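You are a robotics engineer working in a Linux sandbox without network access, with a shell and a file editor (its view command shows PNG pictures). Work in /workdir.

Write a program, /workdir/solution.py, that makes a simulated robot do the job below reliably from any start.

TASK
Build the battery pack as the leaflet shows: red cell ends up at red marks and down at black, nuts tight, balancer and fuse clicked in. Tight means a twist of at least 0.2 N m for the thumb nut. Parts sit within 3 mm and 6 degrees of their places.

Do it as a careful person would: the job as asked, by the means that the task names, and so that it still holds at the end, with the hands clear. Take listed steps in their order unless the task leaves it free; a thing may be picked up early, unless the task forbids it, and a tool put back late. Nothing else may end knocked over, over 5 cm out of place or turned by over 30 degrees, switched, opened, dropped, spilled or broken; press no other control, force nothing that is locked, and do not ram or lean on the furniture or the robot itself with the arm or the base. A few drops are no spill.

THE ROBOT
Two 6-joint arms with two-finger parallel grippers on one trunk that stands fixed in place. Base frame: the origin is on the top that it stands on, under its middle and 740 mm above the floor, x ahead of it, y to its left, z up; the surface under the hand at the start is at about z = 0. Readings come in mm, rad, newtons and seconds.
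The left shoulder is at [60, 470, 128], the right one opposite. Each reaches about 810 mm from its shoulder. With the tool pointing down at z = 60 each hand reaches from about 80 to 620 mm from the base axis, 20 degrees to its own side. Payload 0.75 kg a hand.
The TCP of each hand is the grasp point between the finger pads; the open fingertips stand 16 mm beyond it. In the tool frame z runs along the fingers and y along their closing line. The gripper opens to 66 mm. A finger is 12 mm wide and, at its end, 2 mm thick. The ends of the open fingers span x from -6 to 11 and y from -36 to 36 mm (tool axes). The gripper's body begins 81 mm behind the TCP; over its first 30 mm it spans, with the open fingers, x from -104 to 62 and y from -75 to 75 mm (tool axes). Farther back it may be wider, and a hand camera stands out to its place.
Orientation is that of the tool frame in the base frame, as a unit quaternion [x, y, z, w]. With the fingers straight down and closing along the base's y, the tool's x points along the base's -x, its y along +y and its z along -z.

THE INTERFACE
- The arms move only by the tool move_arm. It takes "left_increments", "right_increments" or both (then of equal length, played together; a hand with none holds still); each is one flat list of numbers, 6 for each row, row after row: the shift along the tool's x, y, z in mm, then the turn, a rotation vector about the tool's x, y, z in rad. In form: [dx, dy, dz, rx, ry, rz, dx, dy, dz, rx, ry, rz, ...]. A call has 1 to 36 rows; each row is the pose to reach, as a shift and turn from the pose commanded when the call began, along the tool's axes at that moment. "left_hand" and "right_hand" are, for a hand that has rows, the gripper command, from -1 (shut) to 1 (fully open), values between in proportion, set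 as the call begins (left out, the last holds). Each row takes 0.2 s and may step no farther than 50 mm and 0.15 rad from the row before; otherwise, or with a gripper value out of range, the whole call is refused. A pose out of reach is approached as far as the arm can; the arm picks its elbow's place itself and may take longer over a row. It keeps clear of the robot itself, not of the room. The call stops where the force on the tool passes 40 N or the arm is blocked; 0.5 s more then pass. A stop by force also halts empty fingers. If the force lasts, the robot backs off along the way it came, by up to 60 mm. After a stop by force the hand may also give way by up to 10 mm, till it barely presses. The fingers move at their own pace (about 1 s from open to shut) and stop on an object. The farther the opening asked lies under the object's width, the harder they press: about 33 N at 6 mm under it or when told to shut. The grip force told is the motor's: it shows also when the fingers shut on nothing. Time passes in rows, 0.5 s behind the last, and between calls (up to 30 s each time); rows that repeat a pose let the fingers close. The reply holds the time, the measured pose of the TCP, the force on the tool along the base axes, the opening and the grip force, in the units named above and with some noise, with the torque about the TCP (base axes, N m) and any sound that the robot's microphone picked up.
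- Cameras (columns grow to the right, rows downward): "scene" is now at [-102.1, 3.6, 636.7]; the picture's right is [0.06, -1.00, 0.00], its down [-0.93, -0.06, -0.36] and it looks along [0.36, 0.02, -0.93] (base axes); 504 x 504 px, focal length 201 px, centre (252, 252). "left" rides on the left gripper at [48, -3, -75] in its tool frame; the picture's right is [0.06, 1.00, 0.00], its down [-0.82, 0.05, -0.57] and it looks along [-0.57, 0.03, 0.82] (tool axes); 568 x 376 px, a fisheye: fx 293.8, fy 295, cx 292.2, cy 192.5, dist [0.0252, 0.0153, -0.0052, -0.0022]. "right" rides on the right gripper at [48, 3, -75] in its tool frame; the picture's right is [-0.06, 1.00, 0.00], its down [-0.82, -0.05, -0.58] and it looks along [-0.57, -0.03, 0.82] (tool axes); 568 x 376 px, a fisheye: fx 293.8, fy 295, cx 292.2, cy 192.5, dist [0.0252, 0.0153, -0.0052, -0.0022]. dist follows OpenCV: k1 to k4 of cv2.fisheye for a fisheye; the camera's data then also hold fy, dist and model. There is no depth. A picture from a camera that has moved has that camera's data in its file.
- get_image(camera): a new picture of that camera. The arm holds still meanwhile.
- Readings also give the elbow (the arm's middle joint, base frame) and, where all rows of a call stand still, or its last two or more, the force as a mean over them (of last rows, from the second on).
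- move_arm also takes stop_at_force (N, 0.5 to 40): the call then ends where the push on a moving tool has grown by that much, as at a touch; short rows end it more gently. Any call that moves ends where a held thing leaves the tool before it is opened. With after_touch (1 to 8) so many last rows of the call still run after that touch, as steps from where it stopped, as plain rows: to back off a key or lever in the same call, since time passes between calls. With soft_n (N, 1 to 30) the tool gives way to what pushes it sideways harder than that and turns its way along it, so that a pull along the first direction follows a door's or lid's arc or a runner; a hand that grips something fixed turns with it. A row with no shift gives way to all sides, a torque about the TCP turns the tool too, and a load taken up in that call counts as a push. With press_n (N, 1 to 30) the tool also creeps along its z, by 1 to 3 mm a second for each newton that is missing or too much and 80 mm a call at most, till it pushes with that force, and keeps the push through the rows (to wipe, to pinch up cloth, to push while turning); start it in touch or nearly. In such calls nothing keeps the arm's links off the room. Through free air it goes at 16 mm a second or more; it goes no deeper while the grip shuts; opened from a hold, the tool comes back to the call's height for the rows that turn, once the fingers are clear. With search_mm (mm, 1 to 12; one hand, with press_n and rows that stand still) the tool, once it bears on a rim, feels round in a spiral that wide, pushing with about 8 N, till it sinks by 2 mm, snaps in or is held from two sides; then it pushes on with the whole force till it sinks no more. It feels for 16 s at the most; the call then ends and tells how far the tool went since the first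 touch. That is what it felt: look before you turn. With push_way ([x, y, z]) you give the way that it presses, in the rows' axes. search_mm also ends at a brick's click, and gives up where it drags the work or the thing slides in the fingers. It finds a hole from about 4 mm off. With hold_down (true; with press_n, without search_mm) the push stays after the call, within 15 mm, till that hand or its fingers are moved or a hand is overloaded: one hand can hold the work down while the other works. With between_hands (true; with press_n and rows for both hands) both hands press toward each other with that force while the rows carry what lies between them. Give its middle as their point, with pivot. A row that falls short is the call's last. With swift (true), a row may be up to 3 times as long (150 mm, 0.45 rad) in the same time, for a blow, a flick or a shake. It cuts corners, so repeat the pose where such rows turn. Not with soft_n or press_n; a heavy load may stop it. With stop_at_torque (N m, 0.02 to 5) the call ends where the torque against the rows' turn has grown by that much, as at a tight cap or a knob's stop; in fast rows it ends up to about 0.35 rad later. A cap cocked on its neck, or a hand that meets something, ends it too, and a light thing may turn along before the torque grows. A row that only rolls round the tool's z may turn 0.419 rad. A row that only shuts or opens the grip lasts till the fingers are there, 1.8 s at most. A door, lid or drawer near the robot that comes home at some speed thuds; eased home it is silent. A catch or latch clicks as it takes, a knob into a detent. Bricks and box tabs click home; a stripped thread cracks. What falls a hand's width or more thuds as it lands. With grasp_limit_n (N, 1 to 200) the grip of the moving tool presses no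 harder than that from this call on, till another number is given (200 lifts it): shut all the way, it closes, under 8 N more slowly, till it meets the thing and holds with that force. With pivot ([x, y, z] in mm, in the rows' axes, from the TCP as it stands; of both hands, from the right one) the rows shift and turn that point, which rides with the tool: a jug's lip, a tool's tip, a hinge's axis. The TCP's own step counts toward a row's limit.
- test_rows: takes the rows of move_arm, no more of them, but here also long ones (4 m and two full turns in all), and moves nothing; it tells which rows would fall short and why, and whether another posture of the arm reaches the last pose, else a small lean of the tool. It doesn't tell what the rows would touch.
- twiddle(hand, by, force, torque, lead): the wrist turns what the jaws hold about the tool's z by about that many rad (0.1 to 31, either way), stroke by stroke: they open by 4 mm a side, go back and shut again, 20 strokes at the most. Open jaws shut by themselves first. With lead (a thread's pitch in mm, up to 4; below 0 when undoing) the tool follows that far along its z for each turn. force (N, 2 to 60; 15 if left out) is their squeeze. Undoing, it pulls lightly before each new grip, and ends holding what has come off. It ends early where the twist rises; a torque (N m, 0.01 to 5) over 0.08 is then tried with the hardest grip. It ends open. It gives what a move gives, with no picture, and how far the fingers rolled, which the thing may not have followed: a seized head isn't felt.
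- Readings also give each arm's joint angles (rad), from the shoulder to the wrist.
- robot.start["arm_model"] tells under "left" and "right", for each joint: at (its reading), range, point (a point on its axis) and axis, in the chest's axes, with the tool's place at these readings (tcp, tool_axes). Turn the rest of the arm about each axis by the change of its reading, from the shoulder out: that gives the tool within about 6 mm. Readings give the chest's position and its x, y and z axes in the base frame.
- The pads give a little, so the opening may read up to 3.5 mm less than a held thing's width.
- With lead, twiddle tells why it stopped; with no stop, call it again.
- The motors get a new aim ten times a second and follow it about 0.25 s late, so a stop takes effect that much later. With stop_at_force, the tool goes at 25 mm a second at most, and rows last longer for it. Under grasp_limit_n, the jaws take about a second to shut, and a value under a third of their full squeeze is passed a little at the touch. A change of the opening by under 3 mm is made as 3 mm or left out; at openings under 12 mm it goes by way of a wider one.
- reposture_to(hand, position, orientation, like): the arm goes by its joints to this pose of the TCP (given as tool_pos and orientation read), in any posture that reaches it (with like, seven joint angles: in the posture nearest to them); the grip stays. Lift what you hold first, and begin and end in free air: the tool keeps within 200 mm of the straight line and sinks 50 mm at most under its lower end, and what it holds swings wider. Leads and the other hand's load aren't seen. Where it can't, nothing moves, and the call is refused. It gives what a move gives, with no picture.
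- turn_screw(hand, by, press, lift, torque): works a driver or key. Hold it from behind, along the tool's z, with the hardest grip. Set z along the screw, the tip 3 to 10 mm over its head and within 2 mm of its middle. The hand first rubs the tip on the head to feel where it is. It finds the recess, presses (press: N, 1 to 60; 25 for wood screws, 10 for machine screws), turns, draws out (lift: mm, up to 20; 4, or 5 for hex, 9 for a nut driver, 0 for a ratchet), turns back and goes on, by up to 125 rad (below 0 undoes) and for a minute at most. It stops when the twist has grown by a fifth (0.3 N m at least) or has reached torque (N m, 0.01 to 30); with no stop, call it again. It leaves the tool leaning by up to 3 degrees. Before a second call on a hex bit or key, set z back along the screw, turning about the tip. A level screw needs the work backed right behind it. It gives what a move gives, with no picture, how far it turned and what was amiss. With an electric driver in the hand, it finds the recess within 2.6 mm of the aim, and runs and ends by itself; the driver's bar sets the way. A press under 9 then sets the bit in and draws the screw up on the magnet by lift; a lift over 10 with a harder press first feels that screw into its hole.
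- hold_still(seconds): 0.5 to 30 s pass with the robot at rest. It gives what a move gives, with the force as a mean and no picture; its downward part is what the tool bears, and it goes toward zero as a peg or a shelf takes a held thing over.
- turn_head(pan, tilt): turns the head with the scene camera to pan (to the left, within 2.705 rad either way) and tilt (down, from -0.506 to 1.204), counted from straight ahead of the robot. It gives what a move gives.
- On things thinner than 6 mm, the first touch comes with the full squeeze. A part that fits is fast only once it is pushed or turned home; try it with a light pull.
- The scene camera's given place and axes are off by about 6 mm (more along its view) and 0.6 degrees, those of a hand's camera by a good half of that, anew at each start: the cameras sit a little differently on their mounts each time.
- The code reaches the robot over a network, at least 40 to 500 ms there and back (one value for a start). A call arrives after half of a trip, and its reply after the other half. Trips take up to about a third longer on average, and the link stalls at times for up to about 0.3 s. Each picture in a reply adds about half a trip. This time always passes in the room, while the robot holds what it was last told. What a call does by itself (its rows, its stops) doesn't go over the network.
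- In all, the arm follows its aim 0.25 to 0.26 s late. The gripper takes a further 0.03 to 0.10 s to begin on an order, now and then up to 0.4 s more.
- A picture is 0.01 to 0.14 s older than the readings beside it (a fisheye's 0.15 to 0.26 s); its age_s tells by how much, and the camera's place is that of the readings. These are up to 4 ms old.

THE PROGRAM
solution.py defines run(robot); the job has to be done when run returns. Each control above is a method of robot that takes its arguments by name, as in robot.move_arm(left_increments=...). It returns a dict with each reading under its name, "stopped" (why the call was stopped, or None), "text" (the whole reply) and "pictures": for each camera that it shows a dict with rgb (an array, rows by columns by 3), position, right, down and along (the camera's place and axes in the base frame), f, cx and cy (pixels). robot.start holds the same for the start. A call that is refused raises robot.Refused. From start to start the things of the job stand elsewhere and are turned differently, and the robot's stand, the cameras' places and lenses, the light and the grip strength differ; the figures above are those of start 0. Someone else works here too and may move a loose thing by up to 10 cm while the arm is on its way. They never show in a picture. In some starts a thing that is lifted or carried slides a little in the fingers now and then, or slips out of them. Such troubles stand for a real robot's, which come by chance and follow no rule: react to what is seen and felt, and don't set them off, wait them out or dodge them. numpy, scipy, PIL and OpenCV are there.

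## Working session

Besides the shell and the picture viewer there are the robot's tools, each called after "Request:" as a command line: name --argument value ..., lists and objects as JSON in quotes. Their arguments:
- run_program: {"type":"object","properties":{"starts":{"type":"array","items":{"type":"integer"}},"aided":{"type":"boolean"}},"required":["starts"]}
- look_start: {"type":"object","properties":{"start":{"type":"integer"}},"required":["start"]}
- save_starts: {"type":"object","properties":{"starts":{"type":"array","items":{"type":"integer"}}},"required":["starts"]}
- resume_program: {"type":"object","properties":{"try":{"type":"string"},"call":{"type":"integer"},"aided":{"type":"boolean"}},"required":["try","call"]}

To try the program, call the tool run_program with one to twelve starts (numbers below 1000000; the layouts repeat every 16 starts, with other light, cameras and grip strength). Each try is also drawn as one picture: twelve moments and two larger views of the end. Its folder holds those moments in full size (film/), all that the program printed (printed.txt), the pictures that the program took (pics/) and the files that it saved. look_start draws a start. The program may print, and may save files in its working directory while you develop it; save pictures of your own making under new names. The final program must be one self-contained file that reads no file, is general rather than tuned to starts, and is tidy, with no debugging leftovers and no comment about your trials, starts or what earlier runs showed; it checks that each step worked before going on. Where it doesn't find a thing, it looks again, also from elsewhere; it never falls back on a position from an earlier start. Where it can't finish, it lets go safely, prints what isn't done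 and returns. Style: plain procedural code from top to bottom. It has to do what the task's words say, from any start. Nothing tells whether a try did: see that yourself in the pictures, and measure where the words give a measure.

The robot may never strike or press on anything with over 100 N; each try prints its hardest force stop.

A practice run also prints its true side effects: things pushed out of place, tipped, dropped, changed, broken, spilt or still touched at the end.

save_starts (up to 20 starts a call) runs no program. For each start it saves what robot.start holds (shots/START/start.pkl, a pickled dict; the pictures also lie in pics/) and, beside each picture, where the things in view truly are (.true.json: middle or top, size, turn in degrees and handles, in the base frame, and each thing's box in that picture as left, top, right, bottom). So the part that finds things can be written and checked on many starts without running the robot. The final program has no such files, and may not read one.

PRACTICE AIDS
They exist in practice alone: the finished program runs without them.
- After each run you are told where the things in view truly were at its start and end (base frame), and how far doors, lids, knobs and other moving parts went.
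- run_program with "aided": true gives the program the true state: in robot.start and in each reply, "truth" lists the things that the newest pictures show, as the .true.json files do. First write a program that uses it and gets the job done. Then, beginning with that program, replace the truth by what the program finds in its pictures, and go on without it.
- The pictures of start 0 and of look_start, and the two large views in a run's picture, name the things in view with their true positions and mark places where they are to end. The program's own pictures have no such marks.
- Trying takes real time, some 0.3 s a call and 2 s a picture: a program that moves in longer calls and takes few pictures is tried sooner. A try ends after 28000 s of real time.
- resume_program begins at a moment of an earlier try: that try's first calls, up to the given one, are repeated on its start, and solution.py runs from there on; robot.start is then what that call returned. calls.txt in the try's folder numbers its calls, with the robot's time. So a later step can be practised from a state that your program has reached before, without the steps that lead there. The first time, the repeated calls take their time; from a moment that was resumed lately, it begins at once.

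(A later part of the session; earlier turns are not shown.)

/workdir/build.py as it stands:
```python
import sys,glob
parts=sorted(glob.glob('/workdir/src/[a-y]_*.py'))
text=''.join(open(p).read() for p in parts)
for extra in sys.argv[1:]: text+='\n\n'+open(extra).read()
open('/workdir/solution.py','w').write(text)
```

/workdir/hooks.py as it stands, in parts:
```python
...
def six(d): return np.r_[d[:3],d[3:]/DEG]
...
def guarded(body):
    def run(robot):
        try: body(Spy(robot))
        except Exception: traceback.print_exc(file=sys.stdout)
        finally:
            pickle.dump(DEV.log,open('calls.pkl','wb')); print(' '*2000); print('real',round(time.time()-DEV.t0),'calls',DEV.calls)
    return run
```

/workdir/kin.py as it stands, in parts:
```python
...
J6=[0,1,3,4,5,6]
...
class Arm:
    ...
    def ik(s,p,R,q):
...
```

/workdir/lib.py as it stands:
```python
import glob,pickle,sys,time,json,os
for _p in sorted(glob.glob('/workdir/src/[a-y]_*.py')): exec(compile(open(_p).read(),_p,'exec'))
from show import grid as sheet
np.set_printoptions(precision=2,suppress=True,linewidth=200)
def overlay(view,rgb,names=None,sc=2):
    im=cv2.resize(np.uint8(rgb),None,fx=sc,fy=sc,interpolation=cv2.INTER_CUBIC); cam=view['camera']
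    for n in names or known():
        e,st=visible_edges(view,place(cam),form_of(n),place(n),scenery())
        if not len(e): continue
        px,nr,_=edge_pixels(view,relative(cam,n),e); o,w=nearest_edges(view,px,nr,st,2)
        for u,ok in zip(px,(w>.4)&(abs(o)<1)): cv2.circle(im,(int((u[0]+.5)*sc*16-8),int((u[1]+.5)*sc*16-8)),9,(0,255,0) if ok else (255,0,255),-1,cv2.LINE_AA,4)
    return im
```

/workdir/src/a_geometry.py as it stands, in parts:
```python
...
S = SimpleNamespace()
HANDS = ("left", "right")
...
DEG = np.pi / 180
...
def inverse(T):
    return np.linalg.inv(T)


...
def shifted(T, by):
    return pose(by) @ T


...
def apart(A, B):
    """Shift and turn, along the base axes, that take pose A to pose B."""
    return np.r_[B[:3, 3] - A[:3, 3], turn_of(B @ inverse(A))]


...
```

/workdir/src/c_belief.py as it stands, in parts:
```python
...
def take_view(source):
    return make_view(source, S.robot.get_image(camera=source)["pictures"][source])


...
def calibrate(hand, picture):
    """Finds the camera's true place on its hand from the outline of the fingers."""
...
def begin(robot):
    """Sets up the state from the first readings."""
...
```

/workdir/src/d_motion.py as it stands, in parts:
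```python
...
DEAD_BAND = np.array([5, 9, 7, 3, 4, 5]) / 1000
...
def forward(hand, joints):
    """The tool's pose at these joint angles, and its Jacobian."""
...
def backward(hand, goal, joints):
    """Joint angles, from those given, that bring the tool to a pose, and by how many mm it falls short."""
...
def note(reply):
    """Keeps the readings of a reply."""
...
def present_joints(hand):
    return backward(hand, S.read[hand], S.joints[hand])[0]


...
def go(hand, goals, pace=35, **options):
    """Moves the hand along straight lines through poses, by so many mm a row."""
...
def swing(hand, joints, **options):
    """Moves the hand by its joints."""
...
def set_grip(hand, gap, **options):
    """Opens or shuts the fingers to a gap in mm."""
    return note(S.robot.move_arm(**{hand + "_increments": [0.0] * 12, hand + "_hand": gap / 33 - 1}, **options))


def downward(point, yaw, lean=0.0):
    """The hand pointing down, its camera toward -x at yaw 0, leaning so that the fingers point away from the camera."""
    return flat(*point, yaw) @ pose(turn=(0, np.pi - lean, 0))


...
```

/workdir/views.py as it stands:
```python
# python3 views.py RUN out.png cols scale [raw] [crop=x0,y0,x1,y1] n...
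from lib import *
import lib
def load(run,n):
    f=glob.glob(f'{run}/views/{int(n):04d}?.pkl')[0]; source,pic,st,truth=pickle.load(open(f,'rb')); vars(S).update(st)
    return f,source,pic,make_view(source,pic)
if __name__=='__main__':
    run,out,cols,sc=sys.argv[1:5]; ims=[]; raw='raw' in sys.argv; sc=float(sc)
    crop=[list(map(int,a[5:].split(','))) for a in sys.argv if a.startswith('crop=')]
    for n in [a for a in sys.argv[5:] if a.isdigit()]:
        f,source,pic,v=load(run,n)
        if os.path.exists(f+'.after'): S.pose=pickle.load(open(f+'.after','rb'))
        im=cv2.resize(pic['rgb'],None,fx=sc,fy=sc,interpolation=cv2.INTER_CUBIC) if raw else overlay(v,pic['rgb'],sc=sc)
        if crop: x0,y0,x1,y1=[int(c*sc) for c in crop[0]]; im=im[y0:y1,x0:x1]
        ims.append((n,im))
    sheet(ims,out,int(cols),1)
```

View /workdir/v/a.png

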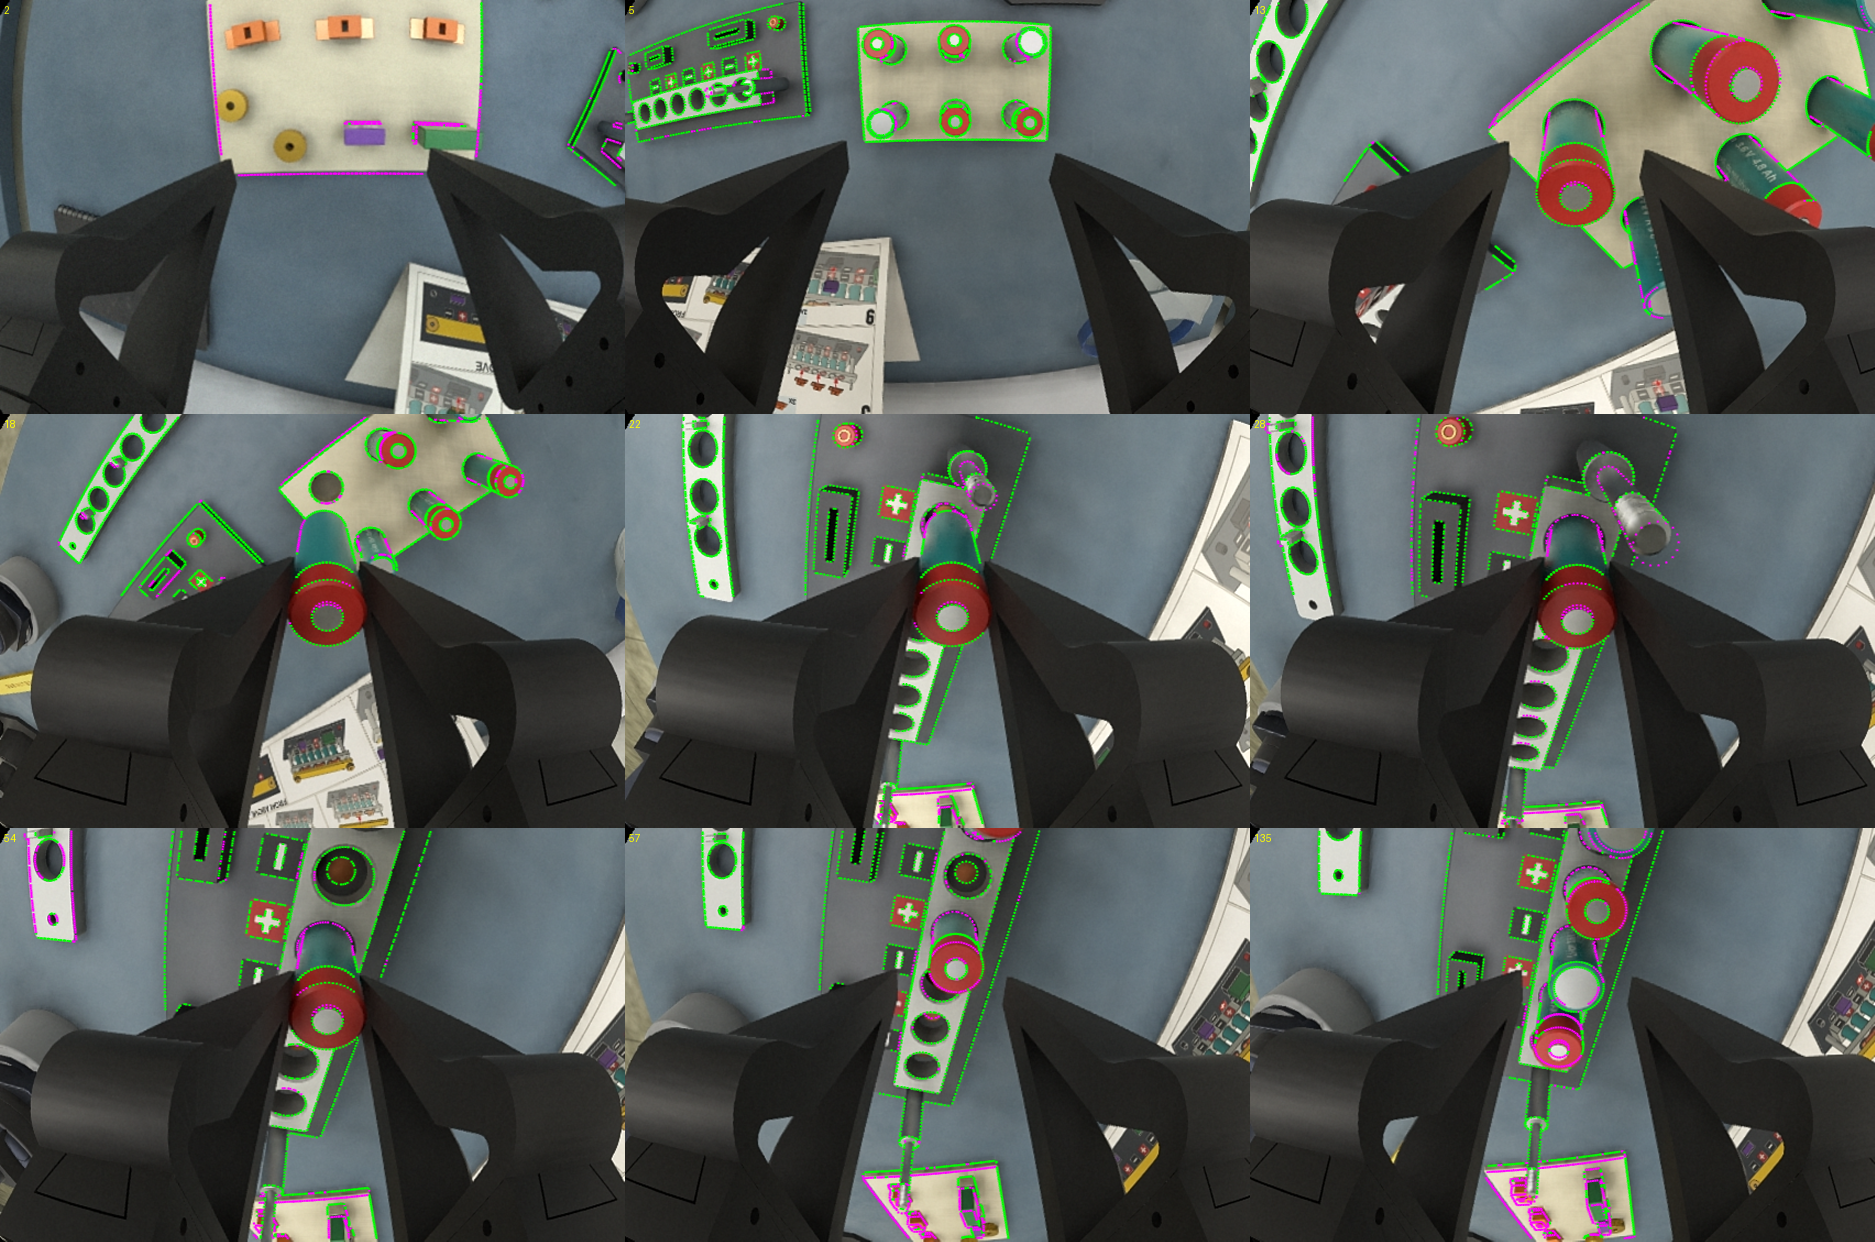

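```bash
cd /workdir; cat > an5.py <<'E'
import pickle,numpy as np
from kin import *
np.set_printoptions(linewidth=200,formatter={'float':lambda x:f'{x:6.1f}'})
D=pickle.load(open('runs/005_start3/log.pkl','rb')); st=D['start']; q0=None
for i,e in enumerate(D['log'][1:]):
    h=e['h'];A=Arm(st,h);r=e['r'];q=np.array(r[h+'_joint angles'])[J6]
    qr,_=A.ik(np.array(r[h+'_tool_pos']),Rot.from_quat(r[h+'_orientation']).as_matrix(),q)
    qc,err=A.ik(*e['cmd'],q)
    if q0 is None: q0=qc
    if i<4 or i>22: print(i,e['tag'][:7].ljust(7),(qc-q0)*1000,(qc-qr)*1000,(q-qr)*1000,np.array(r[h+'_tool_pos'])-e['cmd'][0])
E
python3 an5.py
```

```text
0         [   0.0    0.0    0.0    0.0    0.0    0.0] [   3.9   -2.9    5.5    3.6  -13.7   -5.1] [  -0.8   -1.3    3.2    0.4   -2.3   -1.8] [   1.8    2.1    0.4]
1 hold0.5 [   0.0    0.0    0.0    0.0    0.0    0.0] [   3.3   -2.6    5.4    4.9  -12.4   -3.9] [  -1.3   -1.0    3.1    1.7   -1.0   -0.6] [   1.9    1.9    0.5]
2 hold0.5 [  -0.0   -0.0    0.0    0.0   -0.0    0.0] [   3.9   -2.4    5.4    3.4  -11.3   -3.3] [  -0.8   -0.7    1.1    0.2    0.1   -0.1] [   1.9    1.7    0.6]
3 hold0.5 [   0.0    0.0   -0.0   -0.0   -0.0    0.0] [   3.8   -2.7    5.9    3.4  -11.5   -3.4] [   1.1   -1.1    1.6    0.2   -0.1   -0.1] [   1.9    1.6    0.6]
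23 hold1   [   0.0   -0.0    0.0   -0.0   -0.0    0.0] [   1.5   -5.5    9.6    4.5   -8.1   -1.3] [   0.8    1.1   -1.7   -0.7    1.3   -0.0] [   1.7   -0.2    0.5]
24 hold1   [   0.0   -0.0    0.0   -0.0   -0.0    0.0] [   1.3   -5.4    9.5    4.5   -8.0   -1.5] [   0.6    1.3   -1.9   -0.7    1.4   -0.2] [   1.6   -0.2    0.5]
25 step0+1 [  -2.2    1.2   -1.7   -0.0    0.5   -2.2] [  -1.0   -5.7    9.6    4.5   -7.8   -3.7] [   0.5   -0.2   -0.0   -0.7   -1.0   -0.3] [   0.7   -0.6    0.4]
26 step0+1 [  -4.4    2.4   -3.4   -0.0    1.0   -4.4] [  -3.0   -5.0    8.6    4.5   -7.5   -3.0] [   0.7   -0.7    2.6   -0.6   -1.2   -0.4] [  -0.2   -0.7    0.4]
27 step0+1 [  -6.5    3.5   -5.1   -0.0    1.6   -6.5] [  -5.2   -3.8    6.5    4.5   -6.6   -5.2] [   0.7   -0.7    2.3   -0.6   -0.8   -0.4] [  -1.2   -0.7    0.3]
28 step0+1 [  -8.7    4.7   -6.9   -0.0    2.1   -8.7] [  -7.2   -1.6    3.3    4.5   -5.6   -5.4] [   0.9    0.3    0.8   -0.6    1.6   -0.5] [  -2.2   -0.4    0.3]
29 step0+1 [ -10.9    5.9   -8.6   -0.0    2.7  -10.9] [  -7.6   -0.2    1.2    4.5   -5.0   -5.9] [  -1.4    0.5   -1.5   -0.6    1.7   -0.7] [  -2.5   -0.1    0.3]
30 step0+1 [ -13.0    7.2  -10.4   -0.0    3.2  -13.0] [  -8.9    0.6   -0.5    4.5   -4.0   -6.2] [  -0.5    0.1   -1.4   -0.6    2.2    0.1] [  -3.1   -0.1    0.1]
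31 step0+1 [ -15.2    8.4  -12.1   -0.0    3.8  -15.2] [  -6.1   -0.7    0.0    4.8   -6.0   -4.4] [  -0.6   -0.5    0.9   -0.4   -0.4    0.0] [  -2.0    0.5   -0.3]
32 step0+1 [ -17.4    9.6  -13.9   -0.0    4.3  -17.4] [  -6.7   -0.0   -1.0    4.8   -5.7   -5.0] [  -1.0   -1.0   -0.4   -0.4   -0.6   -1.4] [  -2.3    0.6   -0.3]
33 step0+1 [ -19.5   10.9  -15.7   -0.0    4.9  -19.5] [  -7.2   -0.1   -1.6    4.8   -5.1   -4.5] [  -0.3    0.7   -1.2   -0.4    1.5   -0.7] [  -2.5    0.5   -0.5]
34 step0-1 [ -17.4    9.6  -13.9   -0.0    4.3  -17.4] [  -3.7   -2.9    2.8    4.8   -6.6   -1.0] [   1.0   -0.8    0.4   -0.3    0.4    0.6] [  -0.8    0.3   -0.4]
35 step0-1 [ -15.2    8.4  -12.1   -0.0    3.8  -15.2] [  -1.4   -4.6    5.3    4.8   -7.4    1.3] [   1.2   -1.3    1.1   -0.3    0.2    0.8] [   0.3    0.2   -0.4]
36 step0-1 [ -13.0    7.2  -10.4   -0.0    3.2  -13.0] [   0.7   -6.1    7.2    4.8   -7.8    2.4] [   1.1   -1.6    1.3   -0.4   -1.6   -0.3] [   1.3    0.1   -0.5]
37 step0-1 [ -10.9    5.9   -8.6   -0.0    2.7  -10.9] [   2.8   -7.3    8.6    4.8   -8.0    5.6] [   1.1   -1.6    0.9   -0.3   -1.3    0.7] [   2.3    0.1   -0.6]
38 step0-1 [  -8.7    4.7   -6.9   -0.0    2.1   -8.7] [   4.9   -8.9   10.9    4.8   -8.7    6.7] [   1.0   -2.0    1.4   -0.4   -1.4   -0.4] [   3.3    0.0   -0.6]
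39 step0-1 [  -6.5    3.5   -5.1   -0.0    1.6   -6.5] [   6.5   -8.0    9.3    4.6   -5.2    8.2] [   0.4    2.1   -1.9   -0.6    2.7    1.0] [   4.0   -0.1   -0.7]
40 step0-1 [  -4.4    2.4   -3.4   -0.0    1.0   -4.4] [   4.8  -10.7   12.8    4.8   -8.9    6.5] [  -0.5    0.6    0.9   -0.4   -0.5    0.2] [   3.4   -0.5   -0.8]
41 step0-1 [  -2.2    1.2   -1.7   -0.0    0.5   -2.2] [   3.9   -9.8    9.5    6.1   -4.9    5.6] [   0.5    0.7   -4.1    0.9    3.9    1.1] [   3.3   -0.6   -1.4]
42 step0-1 [  -0.0   -0.0    0.0    0.0   -0.0   -0.0] [   5.8  -11.8   10.7    6.3   -7.0    5.8] [   0.2   -0.1   -0.6    1.1    0.4   -1.0] [   4.1   -0.3   -1.9]
43 step1+1 [  -0.7   -3.4    4.9   -0.0   -1.5   -0.7] [   5.2  -15.6    8.9    5.2   -5.6    5.2] [   0.3   -0.5   -0.4    0.0    0.3   -0.8] [   3.7   -0.6   -4.1]
44 step1+1 [  -1.5   -6.8    9.8   -0.0   -3.0   -1.5] [   5.4  -18.8   11.4    3.9   -6.5    5.4] [   1.2   -0.3   -0.7   -1.3    0.9    0.1] [   3.7   -1.2   -4.7]
45 step1+1 [  -2.3  -10.2   14.7   -0.0   -4.5   -2.3] [   3.8  -21.5   14.0    5.4   -7.7    5.5] [   0.4    0.3    0.0    0.2    1.2    1.0] [   3.5   -1.8   -5.1]
46 step1+1 [  -3.0  -13.6   19.6   -0.0   -6.0   -3.0] [   2.6  -21.9   11.1    5.6   -7.2    4.3] [  -0.0    0.3    1.3    0.4   -0.9    0.5] [   2.9   -1.5   -6.1]
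47 step1+1 [  -3.8  -17.0   24.4   -0.0   -7.4   -3.8] [   2.0  -21.5   13.4    5.6  -10.0    3.6] [   0.1    0.2    1.7    0.4   -2.2    0.6] [   2.6   -1.5   -5.2]
48 step1+1 [  -4.5  -20.4   29.2   -0.0   -8.9   -4.5] [   0.5  -18.4    6.3    5.6   -5.9    2.1] [  -0.7   -0.4    0.8    0.4   -1.7   -0.1] [   1.7   -0.9   -6.0]
49 step1+1 [  -5.3  -23.7   34.0   -0.0  -10.3   -5.3] [  -0.1  -18.5    7.0    5.6   -6.5    1.6] [  -0.4   -0.1   -0.3    0.4   -0.9    0.1] [   1.5   -1.0   -5.8]
50 step1+1 [  -6.1  -27.1   38.8   -0.0  -11.7   -6.1] [  -1.2  -16.8    5.5    5.6   -6.7    0.5] [  -0.7   -1.0    0.4    0.4   -1.6   -0.2] [   0.9   -0.7   -5.5]
51 step1+1 [  -6.8  -30.4   43.5   -0.0  -13.1   -6.8] [  -2.0  -19.3    9.4    5.6   -8.1   -0.4] [  -0.8   -1.2    1.5    0.4   -1.6   -0.3] [   0.8   -1.5   -5.4]
52 step1-1 [  -6.1  -27.1   38.8   -0.0  -11.7   -6.1] [  -1.0  -14.4    2.4    5.4   -3.2    0.6] [  -0.6    0.3   -0.6    0.2    0.8   -0.1] [   0.9   -0.6   -5.4]
53 step1-1 [  -5.3  -23.7   34.0   -0.0  -10.3   -5.3] [  -0.4  -12.2   -0.3    5.6   -5.5    1.2] [  -0.7   -0.9    1.4    0.4   -1.8   -0.2] [   0.8    0.6   -5.3]
54 step1-1 [  -4.5  -20.4   29.2   -0.0   -8.9   -4.5] [   0.8   -8.0   -6.0    5.6   -4.0    2.5] [  -0.3    0.0    0.4    0.4    0.3    0.2] [   0.9    1.9   -5.2]
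55 step1-1 [  -3.8  -17.0   24.4   -0.0   -7.4   -3.8] [   2.2   -4.3   -3.5    3.9   -6.0    3.9] [   0.4    0.3   -1.2   -1.3    0.8    0.9] [   1.1    2.1   -2.9]
56 step1-1 [  -3.0  -13.6   19.6   -0.0   -6.0   -3.0] [   2.4   -1.1   -3.1    5.0   -5.3    5.1] [  -0.2    0.1   -1.0   -0.2    1.0    1.4] [   1.4    2.2   -1.4]
57 step1-1 [  -2.3  -10.2   14.7   -0.0   -4.5   -2.3] [   2.9    2.5   -5.6    6.3   -4.9    4.6] [   0.5    0.4   -0.6    1.1   -0.1    0.1] [   1.6    3.0   -0.6]
58 step1-1 [  -1.5   -6.8    9.8   -0.0   -3.0   -1.5] [   3.4    3.9   -5.0    4.7   -5.7    5.1] [   0.3   -0.6   -0.2   -0.4   -0.3   -0.1] [   1.5    3.1    0.2]
59 step1-1 [  -0.7   -3.4    4.9   -0.0   -1.5   -0.7] [   4.4    5.0   -6.5    4.8   -5.2    6.1] [   0.5   -1.0    0.3   -0.4    0.7    0.1] [   1.8    3.5    0.2]
60 step1-1 [  -0.0   -0.0    0.0    0.0   -0.0   -0.0] [   4.2    3.1   -3.6    4.7   -6.3    4.2] [  -0.4   -1.2    1.1   -0.4    0.1   -1.5] [   1.9    3.0    0.3]
61 step2+1 [  -0.0   -0.0   -3.3    0.0    3.3    0.0] [   4.6    1.4   -0.8    4.7   -7.4    4.6] [  -0.1   -0.9    1.2   -0.4   -1.3    0.8] [   2.2    2.6    0.4]
62 step2+1 [  -0.0   -0.1   -6.6    0.0    6.6    0.0] [   4.4    0.7   -2.7    4.7   -4.7    4.4] [  -0.2   -1.6    1.5   -0.4   -2.0    0.7] [   2.2    2.4   -0.5]
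63 step2+1 [  -0.0   -0.1   -9.9    0.0   10.0    0.0] [   3.6    1.4   -6.0    6.2   -3.4    3.6] [   0.9   -0.9    1.5    1.1    0.0   -0.1] [   2.0    2.8   -1.2]
64 step2+1 [  -0.0   -0.1  -13.2    0.0   13.3    0.0] [   3.3    1.3   -2.0    4.7   -6.1    3.4] [   0.7   -0.9    2.0   -0.4   -1.0   -0.4] [   1.7    2.4    0.0]
65 step2+1 [  -0.0   -0.1  -16.6    0.0   16.6    0.0] [   3.3    1.0   -4.1    4.7   -3.6    3.3] [   0.6   -1.3    1.1   -0.4    0.1   -0.4] [   1.7    2.3   -0.8]
66 step2+1 [  -0.0   -0.0  -19.9    0.0   20.0    0.0] [   2.3   -1.3   -2.1    6.2   -4.6    2.3] [  -0.4    0.4    1.5    1.1   -1.2   -1.4] [   1.7    1.9   -1.2]
67 step2+1 [  -0.0   -0.0  -23.3    0.0   23.3    0.0] [   2.2   -1.6   -5.0    6.2   -1.4    2.3] [  -0.5    0.0   -0.0    1.1    0.6   -1.5] [   1.7    1.8   -2.2]
68 step2+1 [  -0.0    0.0  -26.7    0.0   26.7    0.0] [   2.0   -0.3   -6.6    6.2   -1.2    2.1] [  -0.7    1.3   -1.2    1.1    2.5   -1.7] [   1.5    2.1   -2.1]
69 step2+1 [  -0.0    0.1  -30.2    0.0   30.0    0.0] [   2.5   -0.6   -8.2    4.9   -0.8    2.6] [  -0.1    1.0   -1.4   -0.2    1.6   -1.1] [   1.4    2.3   -2.7]
70 step2-1 [  -0.0    0.0  -26.7    0.0   26.7    0.0] [   2.2   -1.6   -0.3    6.2   -6.1    2.3] [  -0.5   -0.0    1.1    1.1   -0.4   -1.4] [   1.7    1.8   -0.8]
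71 step2-1 [  -0.0   -0.0  -23.3    0.0   23.3    0.0] [   1.2   -2.2    3.4    6.0   -6.5    1.4] [  -1.4   -0.5    1.4    0.9    0.5   -2.4] [   1.5    1.0    0.1]
72 step2-1 [  -0.0   -0.0  -19.9    0.0   20.0    0.0] [   1.2   -2.0    6.5    5.8   -7.0    1.3] [  -1.5   -0.3   -0.9    0.7    0.4   -2.5] [   1.6    0.5    1.1]
73 step2-1 [  -0.0   -0.1  -16.6    0.0   16.6    0.0] [   1.5   -2.0    9.9    5.6   -7.5    3.4] [  -1.1   -0.3    1.2    0.5   -0.7   -0.4] [   1.9    0.0    2.1]
74 step2-1 [   0.0   -0.1  -13.2    0.0   13.3    0.0] [   1.5   -3.2   11.2    5.6   -7.7    3.3] [  -1.1   -1.4    1.1    0.5   -0.6   -0.4] [   2.0   -0.3    2.0]
75 step2-1 [   0.0   -0.1   -9.9    0.0   10.0    0.0] [   0.6   -1.3    8.5    5.4   -4.0    2.4] [  -0.0    0.4   -1.9    0.3    2.4    0.6] [   1.6   -0.5    2.0]
76 step2-1 [   0.0   -0.1   -6.6    0.0    6.6    0.0] [   1.3   -2.4   12.2    5.4   -6.5    3.1] [   0.7    0.3    2.4    0.3    0.2    1.4] [   2.0   -0.7    2.6]
77 step2-1 [   0.0   -0.0   -3.3    0.0    3.3    0.0] [   0.6   -2.8   15.0    6.8   -7.5    2.4] [  -0.0   -0.1    2.0    1.6    0.6    0.7] [   2.1   -1.1    3.3]
78 step2-1 [   0.0   -0.0    0.0   -0.0   -0.0    0.0] [   1.8   -2.3   11.9    5.4   -6.4    3.6] [   1.2    0.4   -1.4    0.3    2.9    1.8] [   2.2   -0.6    2.6]
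79 ramp-1  [   0.0    6.4   90.9   -0.0  -97.3   -0.0] [   2.2    1.7   10.5    4.0   -7.7    3.5] [   1.5   -0.0    0.3   -1.2   -0.0    1.8] [   1.9   -0.2    3.9]
80 ramp+1  [  -0.0   -0.0    0.0    0.0   -0.0   -0.0] [   1.2   -5.7   -5.1    3.8   -3.1    2.9] [   0.5    0.9   -0.4   -1.4   -0.7    1.1] [   0.8    1.6   -4.0]
81 ramp-1  [   0.0    6.4   90.9   -0.0  -97.3   -0.0] [   0.4   -0.7   15.4    5.5  -11.5    1.6] [  -0.3   -0.4    0.1    0.3   -0.8   -0.1] [   1.6   -0.8    4.3]
82 ramp+1  [  -0.0   -0.0    0.0    0.0   -0.0   -0.0] [   0.8   -6.6   -3.1    3.8   -4.1    2.5] [   0.1    0.0    1.5   -1.4   -1.7    0.7] [   0.7    1.3   -3.8]
83 ramp-1  [   0.0    6.4   90.9   -0.0  -97.3   -0.0] [  -0.7    0.3   11.0    6.8   -6.5    0.4] [  -1.3    0.5   -0.3    1.6    2.2   -1.3] [   1.4   -0.8    3.4]
84 ramp+1  [  -0.0   -0.0    0.0    0.0   -0.0   -0.0] [  -0.6   -8.0   -2.8    6.6   -2.9    1.0] [   0.7   -1.4   -0.1    1.4    1.5   -0.7] [   0.8    0.9   -4.3]
85 ramp-1  [   0.0    6.4   90.9   -0.0  -97.3   -0.0] [  -0.2   -1.5    7.5    5.7   -5.6    1.0] [   1.1   -1.2    1.3    0.5    0.1   -0.8] [   1.2   -0.3    1.6]
86 ramp+1  [  -0.0   -0.0    0.0    0.0   -0.0   -0.0] [  -1.4   -7.5   -6.9    6.8   -2.1    0.3] [  -0.0    1.2    0.8    1.6    0.3   -1.5] [   0.3    1.5   -5.3]
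87 rampf-1 [   0.0    6.4   90.9   -0.0  -97.3   -0.0] [  -0.2   -1.0   11.8    5.3   -4.8    1.0] [   1.2    1.3   -1.4    0.1    0.9   -0.7] [   1.5   -1.4    3.1]
88 rampf+1 [  -0.0   -0.0    0.0    0.0   -0.0   -0.0] [  -1.5   -8.6   -4.4    5.5   -5.1    1.2] [  -0.1    0.1    0.3    0.3   -0.7   -0.6] [   0.0    1.4   -5.0]
89 rampf-1 [   0.0    6.4   90.9   -0.0  -97.3   -0.0] [  -0.9   -2.0   16.0    5.5  -10.8    0.4] [   0.5    0.2    0.7    0.3   -0.1   -1.4] [   1.2   -1.3    3.9]
90 rampf+1 [  -0.0   -0.0    0.0    0.0   -0.0   -0.0] [  -1.3   -9.9   -4.5    5.5   -3.7    0.4] [   0.1   -1.2    1.2    0.3   -3.3   -1.4] [   0.2    1.1   -5.6]
91 rampf-1 [   0.0    6.4   90.9   -0.0  -97.3   -0.0] [  -0.9   -3.5   13.9    5.5   -7.1    0.3] [   0.5   -1.3    2.6    0.3   -1.4    0.6] [   1.3   -1.6    2.6]
92 rampf+1 [  -0.0   -0.0    0.0    0.0   -0.0   -0.0] [  -1.1   -9.0    2.4    5.1   -5.7    1.6] [   0.2    0.6    0.0   -0.1    0.6   -0.2] [   0.5    0.2   -3.2]
```

```bash
cd /workdir; cat > exp2.py <<'E'
def body(robot):
    begin(robot); st=robot.start
    print([calibrate(h,st['pictures'][h]) for h in HANDS])
    go('right',[downward((200,-400,220),0)])
    h='left'; go(h,[downward((200,60,200),-80*DEG)])
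    q=present_joints(h); T=forward(h,q)[0]
    dq=backward(h,shifted(T,(0,0,-10)),q)[0]-q
    away=np.where(abs(dq)>.008,np.sign(dq),1)*np.maximum(abs(dq),3.2*DEAD_BAND)
    print(away*1000)
    def raw(offs):
        rows=[apart(np.eye(4),inverse(T)@forward(h,q+o)[0]) for o in offs]
        note(robot.r.move_arm(left_increments=np.round(rows,5).ravel().tolist())); return apart(T,S.read[h])
    styles={}
    for n in(2,4,8): styles[f'ramp{n}']=[-away*.5,-away,-away]+[-away*(1-(i+1)/n) for i in range(n)]+[0*away]
    styles['ease']=[-away*.5,-away,-away]+[-away*k for k in(.7,.4,.2,.08,0,0)]
    styles['dither']=[away*k for k in(-.9,.75,-.62,.52,-.43,.35,-.28,.22,-.15,.08,0,0)]
    styles['dither2']=[away*k for k in(-.7,-.7,.55,.55,-.42,-.42,.3,.3,-.2,-.2,0,0)]
    for name,offs in styles.items():
        R=np.array([six(raw(offs)) for i in range(9)])
        np.set_printoptions(precision=2); print(name,'mean',R.mean(0),'sd',R.std(0))
    for k,(L,Rr) in enumerate(((downward((200,90,260),-90*DEG,0),downward((200,-120,330),90*DEG,70*DEG)),(downward((200,90,260),0,0),None))):
        go('left',[L])
        if Rr is not None:
            go('right',[downward((200,-220,330),60*DEG,0)]); q0=present_joints('right'); qq,e=backward('right',Rr,q0); print(qq,e); swing('right',qq)
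        take_view('right'); take_view('scene')
        set_grip('left',14); take_view('right'); set_grip('left',66)
run=guarded(body)
E
python3 build.py hooks.py exp2.py
```

```text
(no output)
```

Request:
run_program --starts '[0,3,5,8]'

```text
start 0: the program ran to its end; ended at 174 s after 70 calls; force stops 0; side effects: none; picture: runs/007_start0/film.png
truly, at the start (base frame, mm): pack base middle [205.0, 45.0, 58.0], turned -88.0 degrees; round cell middle [270.0, 328.0, 40.0], turned -113.0 degrees; round cell middle [238.0, 397.0, 40.0], turned -63.0 degrees; round cell middle [198.0, 301.0, 40.0], turned -13.0 degrees; round cell middle [250.0, 280.0, 40.0], turned 37.0 degrees; round cell middle [218.0, 349.0, 40.0], turned 87.0 degrees; round cell middle [290.0, 376.0, 40.0], turned 137.0 degrees; cell frame middle [45.0, 190.0, 12.0], turned -73.0 degrees; clamp bar middle [41.0, -235.0, 5.0], turned -83.0 degrees; cell link middle [148.0, -177.0, 15.0], turned -93.0 degrees; cell link middle [149.0, -249.0, 15.0], turned -89.0 degrees; cell link middle [149.0, -321.0, 15.0], turned -85.0 degrees; thumb nut middle [239.0, -293.0, 15.0], turned -90.0 degrees; thumb nut middle [204.0, -338.0, 15.0], turned -90.0 degrees; balancer module middle [228.0, -173.0, 30.0], turned -90.0 degrees; fuse middle [229.0, -236.0, 26.0], turned -90.0 degrees
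truly, at the end (base frame, mm): pack base middle [205.0, 45.0, 58.0], turned -88.0 degrees; round cell middle [270.0, 328.0, 40.0], turned -113.0 degrees; round cell middle [238.0, 397.0, 40.0], turned -63.0 degrees; round cell middle [198.0, 301.0, 40.0], turned -13.0 degrees; round cell middle [250.0, 280.0, 40.0], turned 37.0 degrees; round cell middle [218.0, 349.0, 40.0], turned 87.0 degrees; round cell middle [290.0, 376.0, 40.0], turned 137.0 degrees; cell frame middle [45.0, 190.0, 12.0], turned -73.0 degrees; clamp bar middle [41.0, -235.0, 5.0], turned -83.0 degrees; cell link middle [148.0, -177.0, 15.0], turned -93.0 degrees; cell link middle [149.0, -249.0, 15.0], turned -89.0 degrees; cell link middle [149.0, -321.0, 15.0], turned -85.0 degrees; thumb nut middle [239.0, -293.0, 15.0], turned -90.0 degrees; thumb nut middle [204.0, -338.0, 15.0], turned -90.0 degrees; balancer module middle [228.0, -173.0, 30.0], turned -90.0 degrees; fuse middle [229.0, -236.0, 26.0], turned -90.0 degrees
nd': -0.5757575757575757} t=163.8 p=[198.7, 92.8, 264.9] F=[1.3, -7.0, 1.6] gap=13.7  
   [10] move l r2 {'left_hand': 1.0} t=165.8 p=[198.9, 93.0, 265.2] F=[-0.3, -2.2, -2.6] gap=65.9  
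   [11] move l r17  t=169.9 p=[201.3, 89.2, 259.6] F=[-0.3, 2.7, -0.2] gap=65.9  
   [14] move l r2 {'left_hand': -0.5757575757575757} t=172.3 p=[200.8, 88.7, 259.4] F=[-1.1, 0.7, 1.1] gap=14.4  
   [16] move l r2 {'left_hand': 1.0} t=174.3 p=[201.5, 88.4, 259.4] F=[1.3, -2.0, 2.2] gap=65.9  
                                                                                                                                                                                                                                                                                                                                                                                                                                                                                                                                                                                                                                                                                                                                                                                                                                                                                                                                                                                                                                                                                                                                                                                                                                                                                                                                                                                                                                                                                                                                                                                                                                                                                                                                                                                                                                                                                                                                                                                                                                                                                
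real 179 calls 16

start 3: the program ran to its end; ended at 171 s after 70 calls; force stops 0; side effects: none; picture: runs/007_start3/film.png
truly, at the start (base frame, mm): pack base middle [170.0, 107.0, 58.0], turned -95.0 degrees; round cell middle [254.0, 369.0, 40.0], turned -96.0 degrees; round cell middle [204.0, 426.0, 40.0], turned -46.0 degrees; round cell middle [194.0, 322.0, 40.0], turned 4.0 degrees; round cell middle [249.0, 317.0, 40.0], turned 54.0 degrees; round cell middle [199.0, 374.0, 40.0], turned 104.0 degrees; round cell middle [259.0, 421.0, 40.0], turned 154.0 degrees; cell frame middle [50.0, 226.0, 12.0], turned -94.0 degrees; clamp bar middle [26.0, -198.0, 5.0], turned -123.0 degrees; cell link middle [178.0, -188.0, 15.0], turned -74.0 degrees; cell link middle [201.0, -256.0, 15.0], turned -70.0 degrees; cell link middle [225.0, -324.0, 15.0], turned -66.0 degrees; thumb nut middle [301.0, -269.0, 15.0], turned -71.0 degrees; thumb nut middle [283.0, -323.0, 15.0], turned -71.0 degrees; balancer module middle [252.0, -159.0, 30.0], turned -71.0 degrees; fuse middle [273.0, -219.0, 26.0], turned -71.0 degrees
truly, at the end (base frame, mm): pack base middle [170.0, 107.0, 58.0], turned -95.0 degrees; round cell middle [254.0, 369.0, 40.0], turned -96.0 degrees; round cell middle [204.0, 426.0, 40.0], turned -46.0 degrees; round cell middle [194.0, 322.0, 40.0], turned 4.0 degrees; round cell middle [249.0, 317.0, 40.0], turned 54.0 degrees; round cell middle [199.0, 374.0, 40.0], turned 104.0 degrees; round cell middle [259.0, 421.0, 40.0], turned 154.0 degrees; cell frame middle [50.0, 226.0, 12.0], turned -94.0 degrees; clamp bar middle [26.0, -198.0, 5.0], turned -123.0 degrees; cell link middle [178.0, -188.0,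 15.0], turned -74.0 degrees; cell link middle [201.0, -256.0, 15.0], turned -70.0 degrees; cell link middle [225.0, -324.0, 15.0], turned -66.0 degrees; thumb nut middle [301.0, -269.0, 15.0], turned -71.0 degrees; thumb nut middle [283.0, -323.0, 15.0], turned -71.0 degrees; balancer module middle [252.0, -159.0, 30.0], turned -71.0 degrees; fuse middle [273.0, -219.0, 26.0], turned -71.0 degrees
nd': -0.5757575757575757} t=160.5 p=[197.8, 93.2, 263.2] F=[2.2, -6.3, 1.4] gap=13.9  
   [10] move l r2 {'left_hand': 1.0} t=162.4 p=[197.9, 93.3, 263.5] F=[2.0, -6.3, 1.9] gap=66.0  
   [11] move l r17  t=166.5 p=[203.6, 86.7, 257.5] F=[-1.1, 4.3, -1.8] gap=66.0  
   [14] move l r2 {'left_hand': -0.5757575757575757} t=168.6 p=[203.4, 86.9, 257.5] F=[-2.8, 5.5, -2.5] gap=13.9  
   [16] move l r2 {'left_hand': 1.0} t=170.5 p=[204.1, 87.2, 257.3] F=[-4.1, 8.9, -5.1] gap=66.0  
                                                                                                                                                                                                                                                                                                                                                                                                                                                                                                                                                                                                                                                                                                                                                                                                                                                                                                                                                                                                                                                                                                                                                                                                                                                                                                                                                                                                                                                                                                                                                                             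                                                                                                                                                                                                                                                                                                                                                                                                                                                                                                   
real 181 calls 16

start 5: the program ran to its end; ended at 172 s after 70 calls; force stops 0; side effects: none; picture: runs/007_start5/film.png
truly, at the start (base frame, mm): pack base middle [202.0, 16.0, 58.0], turned -83.0 degrees; round cell middle [190.0, 283.0, 40.0], turned -98.0 degrees; round cell middle [142.0, 342.0, 40.0], turned -48.0 degrees; round cell middle [127.0, 239.0, 40.0], turned 2.0 degrees; round cell middle [182.0, 231.0, 40.0], turned 52.0 degrees; round cell middle [134.0, 291.0, 40.0], turned 102.0 degrees; round cell middle [197.0, 334.0, 40.0], turned 152.0 degrees; cell frame middle [39.0, 184.0, 12.0], turned -75.0 degrees; clamp bar middle [23.0, -212.0, 5.0], turned -117.0 degrees; cell link middle [214.0, -193.0, 15.0], turned -88.0 degrees; cell link middle [221.0, -264.0, 15.0], turned -84.0 degrees; cell link middle [227.0, -336.0, 15.0], turned -80.0 degrees; thumb nut middle [314.0, -301.0, 15.0], turned -85.0 degrees; thumb nut middle [284.0, -349.0, 15.0], turned -85.0 degrees; balancer module middle [293.0, -182.0, 30.0], turned -85.0 degrees; fuse middle [299.0, -245.0, 26.0], turned -85.0 degrees
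truly, at the end (base frame, mm): pack base middle [202.0, 16.0, 58.0], turned -83.0 degrees; round cell middle [190.0, 283.0, 40.0], turned -98.0 degrees; round cell middle [142.0, 342.0, 40.0], turned -48.0 degrees; round cell middle [127.0, 239.0, 40.0], turned 2.0 degrees; round cell middle [182.0, 231.0, 40.0], turned 52.0 degrees; round cell middle [134.0, 291.0, 40.0], turned 102.0 degrees; round cell middle [197.0, 334.0, 40.0], turned 152.0 degrees; cell frame middle [39.0, 184.0, 12.0], turned -75.0 degrees; clamp bar middle [23.0, -212.0, 5.0], turned -117.0 degrees; cell link middle [214.0, -193.0, 15.0], turned -88.0 degrees; cell link middle [221.0, -264.0, 15.0], turned -84.0 degrees; cell link middle [227.0, -336.0, 15.0], turned -80.0 degrees; thumb nut middle [314.0, -301.0, 15.0], turned -85.0 degrees; thumb nut middle [284.0, -349.0, 15.0], turned -85.0 degrees; balancer module middle [293.0, -182.0, 30.0], turned -85.0 degrees; fuse middle [299.0, -245.0, 26.0], turned -85.0 degrees
hand': -0.5757575757575757} t=161.4 p=[199.6, 93.9, 266.4] F=[0.8, -2.8, -1.8] gap=14.3  
   [10] move l r2 {'left_hand': 1.0} t=163.3 p=[200.0, 93.2, 266.9] F=[3.0, -5.0, 1.6] gap=65.9  
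   [11] move l r17  t=167.5 p=[201.5, 90.9, 253.3] F=[-1.5, 5.6, -2.3] gap=65.9  
   [14] move l r2 {'left_hand': -0.5757575757575757} t=169.7 p=[200.2, 89.6, 253.0] F=[0.4, 0.6, 0.7] gap=14.4  
   [16] move l r2 {'left_hand': 1.0} t=171.7 p=[200.1, 89.2, 252.8] F=[0.6, -1.2, 1.4] gap=65.7  
                                                                                                                                                                                                                                                                                                                                                                                                                                                                                                                                                                                                                                                                                                                                                                                                                                                                                                                                                                                                                                                                                                                                                                                                                                                                                                                                                                                                                                                                                                                                                                                                                                                                                                                                                                                                                                                                                                                                                                                                                                                                                
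real 181 calls 16

start 8: the program ran to its end; ended at 188 s after 70 calls; force stops 0; side effects: none; picture: runs/007_start8/film.png
truly, at the start (base frame, mm): pack base middle [222.0, -15.0, 58.0], turned -87.0 degrees; round cell middle [198.0, 251.0, 40.0], turned -105.0 degrees; round cell middle [157.0, 315.0, 40.0], turned -55.0 degrees; round cell middle [130.0, 215.0, 40.0], turned -5.0 degrees; round cell middle [184.0, 201.0, 40.0], turned 45.0 degrees; round cell middle [143.0, 265.0, 40.0], turned 95.0 degrees; round cell middle [211.0, 301.0, 40.0], turned 145.0 degrees; cell frame middle [9.0, 228.0, 12.0], turned -69.0 degrees; clamp bar middle [-15.0, -217.0, 5.0], turned -101.0 degrees; cell link middle [199.0, -237.0, 15.0], turned -89.0 degrees; cell link middle [204.0, -308.0, 15.0], turned -85.0 degrees; cell link middle [208.0, -380.0, 15.0], turned -81.0 degrees; thumb nut middle [296.0, -348.0, 15.0], turned -86.0 degrees; thumb nut middle [264.0, -395.0, 15.0], turned -86.0 degrees; balancer module middle [279.0, -228.0, 30.0], turned -86.0 degrees; fuse middle [283.0, -291.0, 26.0], turned -86.0 degrees
truly, at the end (base frame, mm): pack base middle [222.0, -15.0, 58.0], turned -87.0 degrees; round cell middle [198.0, 251.0, 40.0], turned -105.0 degrees; round cell middle [157.0, 315.0, 40.0], turned -55.0 degrees; round cell middle [130.0, 215.0, 40.0], turned -5.0 degrees; round cell middle [184.0, 201.0, 40.0], turned 45.0 degrees; round cell middle [143.0, 265.0, 40.0], turned 95.0 degrees; round cell middle [211.0, 301.0, 40.0], turned 145.0 degrees; cell frame middle [9.0, 228.0, 12.0], turned -69.0 degrees; clamp bar middle [-15.0, -217.0, 5.0], turned -101.0 degrees; cell link middle [199.0, -237.0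, 15.0], turned -89.0 degrees; cell link middle [204.0, -308.0, 15.0], turned -85.0 degrees; cell link middle [208.0, -380.0, 15.0], turned -81.0 degrees; thumb nut middle [296.0, -348.0, 15.0], turned -86.0 degrees; thumb nut middle [264.0, -395.0, 15.0], turned -86.0 degrees; balancer module middle [279.0, -228.0, 30.0], turned -86.0 degrees; fuse middle [283.0, -291.0, 26.0], turned -86.0 degrees
': -0.5757575757575757} t=174.8 p=[202.8, 91.1, 258.5] F=[0.5, -3.4, -0.6] gap=13.7  
   [10] move l r2 {'left_hand': 1.0} t=177.3 p=[202.2, 91.7, 260.1] F=[-0.3, -1.2, -1.7] gap=65.5  
   [11] move l r17  t=181.7 p=[200.4, 89.7, 256.6] F=[-0.1, 1.0, -1.7] gap=65.5  
   [14] move l r2 {'left_hand': -0.5757575757575757} t=184.8 p=[200.0, 90.2, 257.0] F=[0.8, 0.6, -1.5] gap=13.8  
   [16] move l r2 {'left_hand': 1.0} t=187.4 p=[199.6, 89.5, 257.4] F=[-0.1, 0.1, -3.0] gap=65.7  
                                                                                                                                                                                                                                                                                                                                                                                                                                                                                                                                                                                                                                                                                                                                                                                                                                                                                                                                                                                                                                                                                                                                                                                                                                                                                                                                                                                                                                                                                                                                                                            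                                                                                                                                                                                                                                                                                                                                                                                                                                                                                                    
real 194 calls 16
```

```bash
cd /workdir; export OMP_NUM_THREADS=1; grep -h mean runs/007_start*/printed.txt; ls runs/007_start0/views; ls -la --time-style=full-iso runs/007_start*/solution.py runs/007_start*/printed.txt | awk '{print $7,$9}'; python3 views.py runs/007_start0 v/a.png 2 1.6 raw 7 9 12 15
```

```text
ramp2 mean [ 3.1  -2.6   2.13 -0.52 -0.27 -0.57] sd [0.74 1.23 1.37 0.14 0.2  0.18]
ramp4 mean [ 3.42 -2.51  2.53 -0.56 -0.33 -0.54] sd [1.01 0.71 0.48 0.12 0.16 0.14]
ramp8 mean [ 3.42 -2.36  2.44 -0.53 -0.36 -0.67] sd [0.3  0.61 0.63 0.17 0.13 0.06]
ease mean [ 3.32 -2.32  2.22 -0.59 -0.38 -0.61] sd [0.59 0.61 0.62 0.13 0.09 0.07]
dither mean [ 1.17 -2.52 -3.4   0.19  0.11 -0.41] sd [0.82 1.06 1.64 0.19 0.09 0.09]
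dither2 mean [ 0.76 -2.68 -4.54  0.26  0.15 -0.51] sd [0.81 0.89 1.65 0.11 0.1  0.14]
ramp2 mean [ 1.36 -2.97  5.72 -0.72 -0.47 -0.74] sd [0.8  0.74 1.04 0.07 0.15 0.18]
ramp4 mean [ 1.44 -2.65  5.86 -0.76 -0.59 -0.91] sd [0.66 0.47 0.79 0.15 0.18 0.08]
ramp8 mean [ 1.73 -2.96  6.33 -0.81 -0.55 -0.87] sd [0.75 0.5  0.51 0.09 0.16 0.09]
ease mean [ 1.24 -2.87  6.18 -0.73 -0.63 -0.74] sd [0.64 0.45 0.9  0.2  0.09 0.12]
dither mean [-1.38 -2.78 -0.03  0.12 -0.05 -0.74] sd [0.83 0.88 1.15 0.12 0.1  0.07]
dither2 mean [-0.73 -3.35 -0.74  0.11 -0.09 -0.83] sd [1.   1.01 1.42 0.2  0.11 0.12]
ramp2 mean [ 1.01 -1.62  5.31 -0.57 -0.21 -0.58] sd [0.71 0.57 0.9  0.14 0.1  0.09]
ramp4 mean [ 1.08 -2.18  5.62 -0.58 -0.21 -0.61] sd [0.5  0.81 0.56 0.15 0.15 0.04]
ramp8 mean [ 1.13 -2.12  5.03 -0.58 -0.26 -0.65] sd [0.85 0.51 0.66 0.19 0.14 0.15]
ease mean [ 1.1  -2.12  5.69 -0.62 -0.25 -0.51] sd [0.39 0.48 0.69 0.09 0.13 0.04]
dither mean [-1.42 -2.11 -1.79  0.32  0.23 -0.6 ] sd [0.73 0.52 1.4  0.24 0.11 0.1 ]
dither2 mean [-0.61 -2.53 -1.73  0.35  0.25 -0.53] sd [0.73 0.79 1.47 0.22 0.08 0.07]
ramp2 mean [-0.3   2.38  9.88 -1.11 -0.68 -0.74] sd [0.51 0.73 0.66 0.12 0.08 0.02]
ramp4 mean [-1.17  2.42 10.09 -1.08 -0.69 -0.7 ] sd [0.64 0.45 0.62 0.12 0.1  0.04]
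ramp8 mean [-0.3   2.5  10.14 -1.12 -0.74 -0.61] sd [0.48 0.38 0.68 0.08 0.08 0.1 ]
ease mean [-0.31  2.83 10.31 -1.15 -0.78 -0.63] sd [0.4  0.36 0.31 0.07 0.06 0.08]
dither mean [-2.49  1.97  4.41 -0.34 -0.29 -0.69] sd [0.55 0.9  0.68 0.15 0.05 0.06]
dither2 mean [-2.66  1.39  3.7  -0.16 -0.21 -0.67] sd [0.77 0.66 1.29 0.28 0.13 0.11]
0000l.pkl
0000r.pkl
0006r.pkl
0007s.pkl
0009r.pkl
0012r.pkl
0013s.pkl
0015r.pkl
08:01:59.573084755 runs/007_start0/printed.txt
07:58:57.673939189 runs/007_start0/solution.py
08:02:01.122255121 runs/007_start3/printed.txt
07:58:57.633166364 runs/007_start3/solution.py
08:02:01.254811702 runs/007_start5/printed.txt
07:58:57.763693514 runs/007_start5/solution.py
08:02:14.169434645 runs/007_start8/printed.txt
07:58:57.471847991 runs/007_start8/solution.py
```

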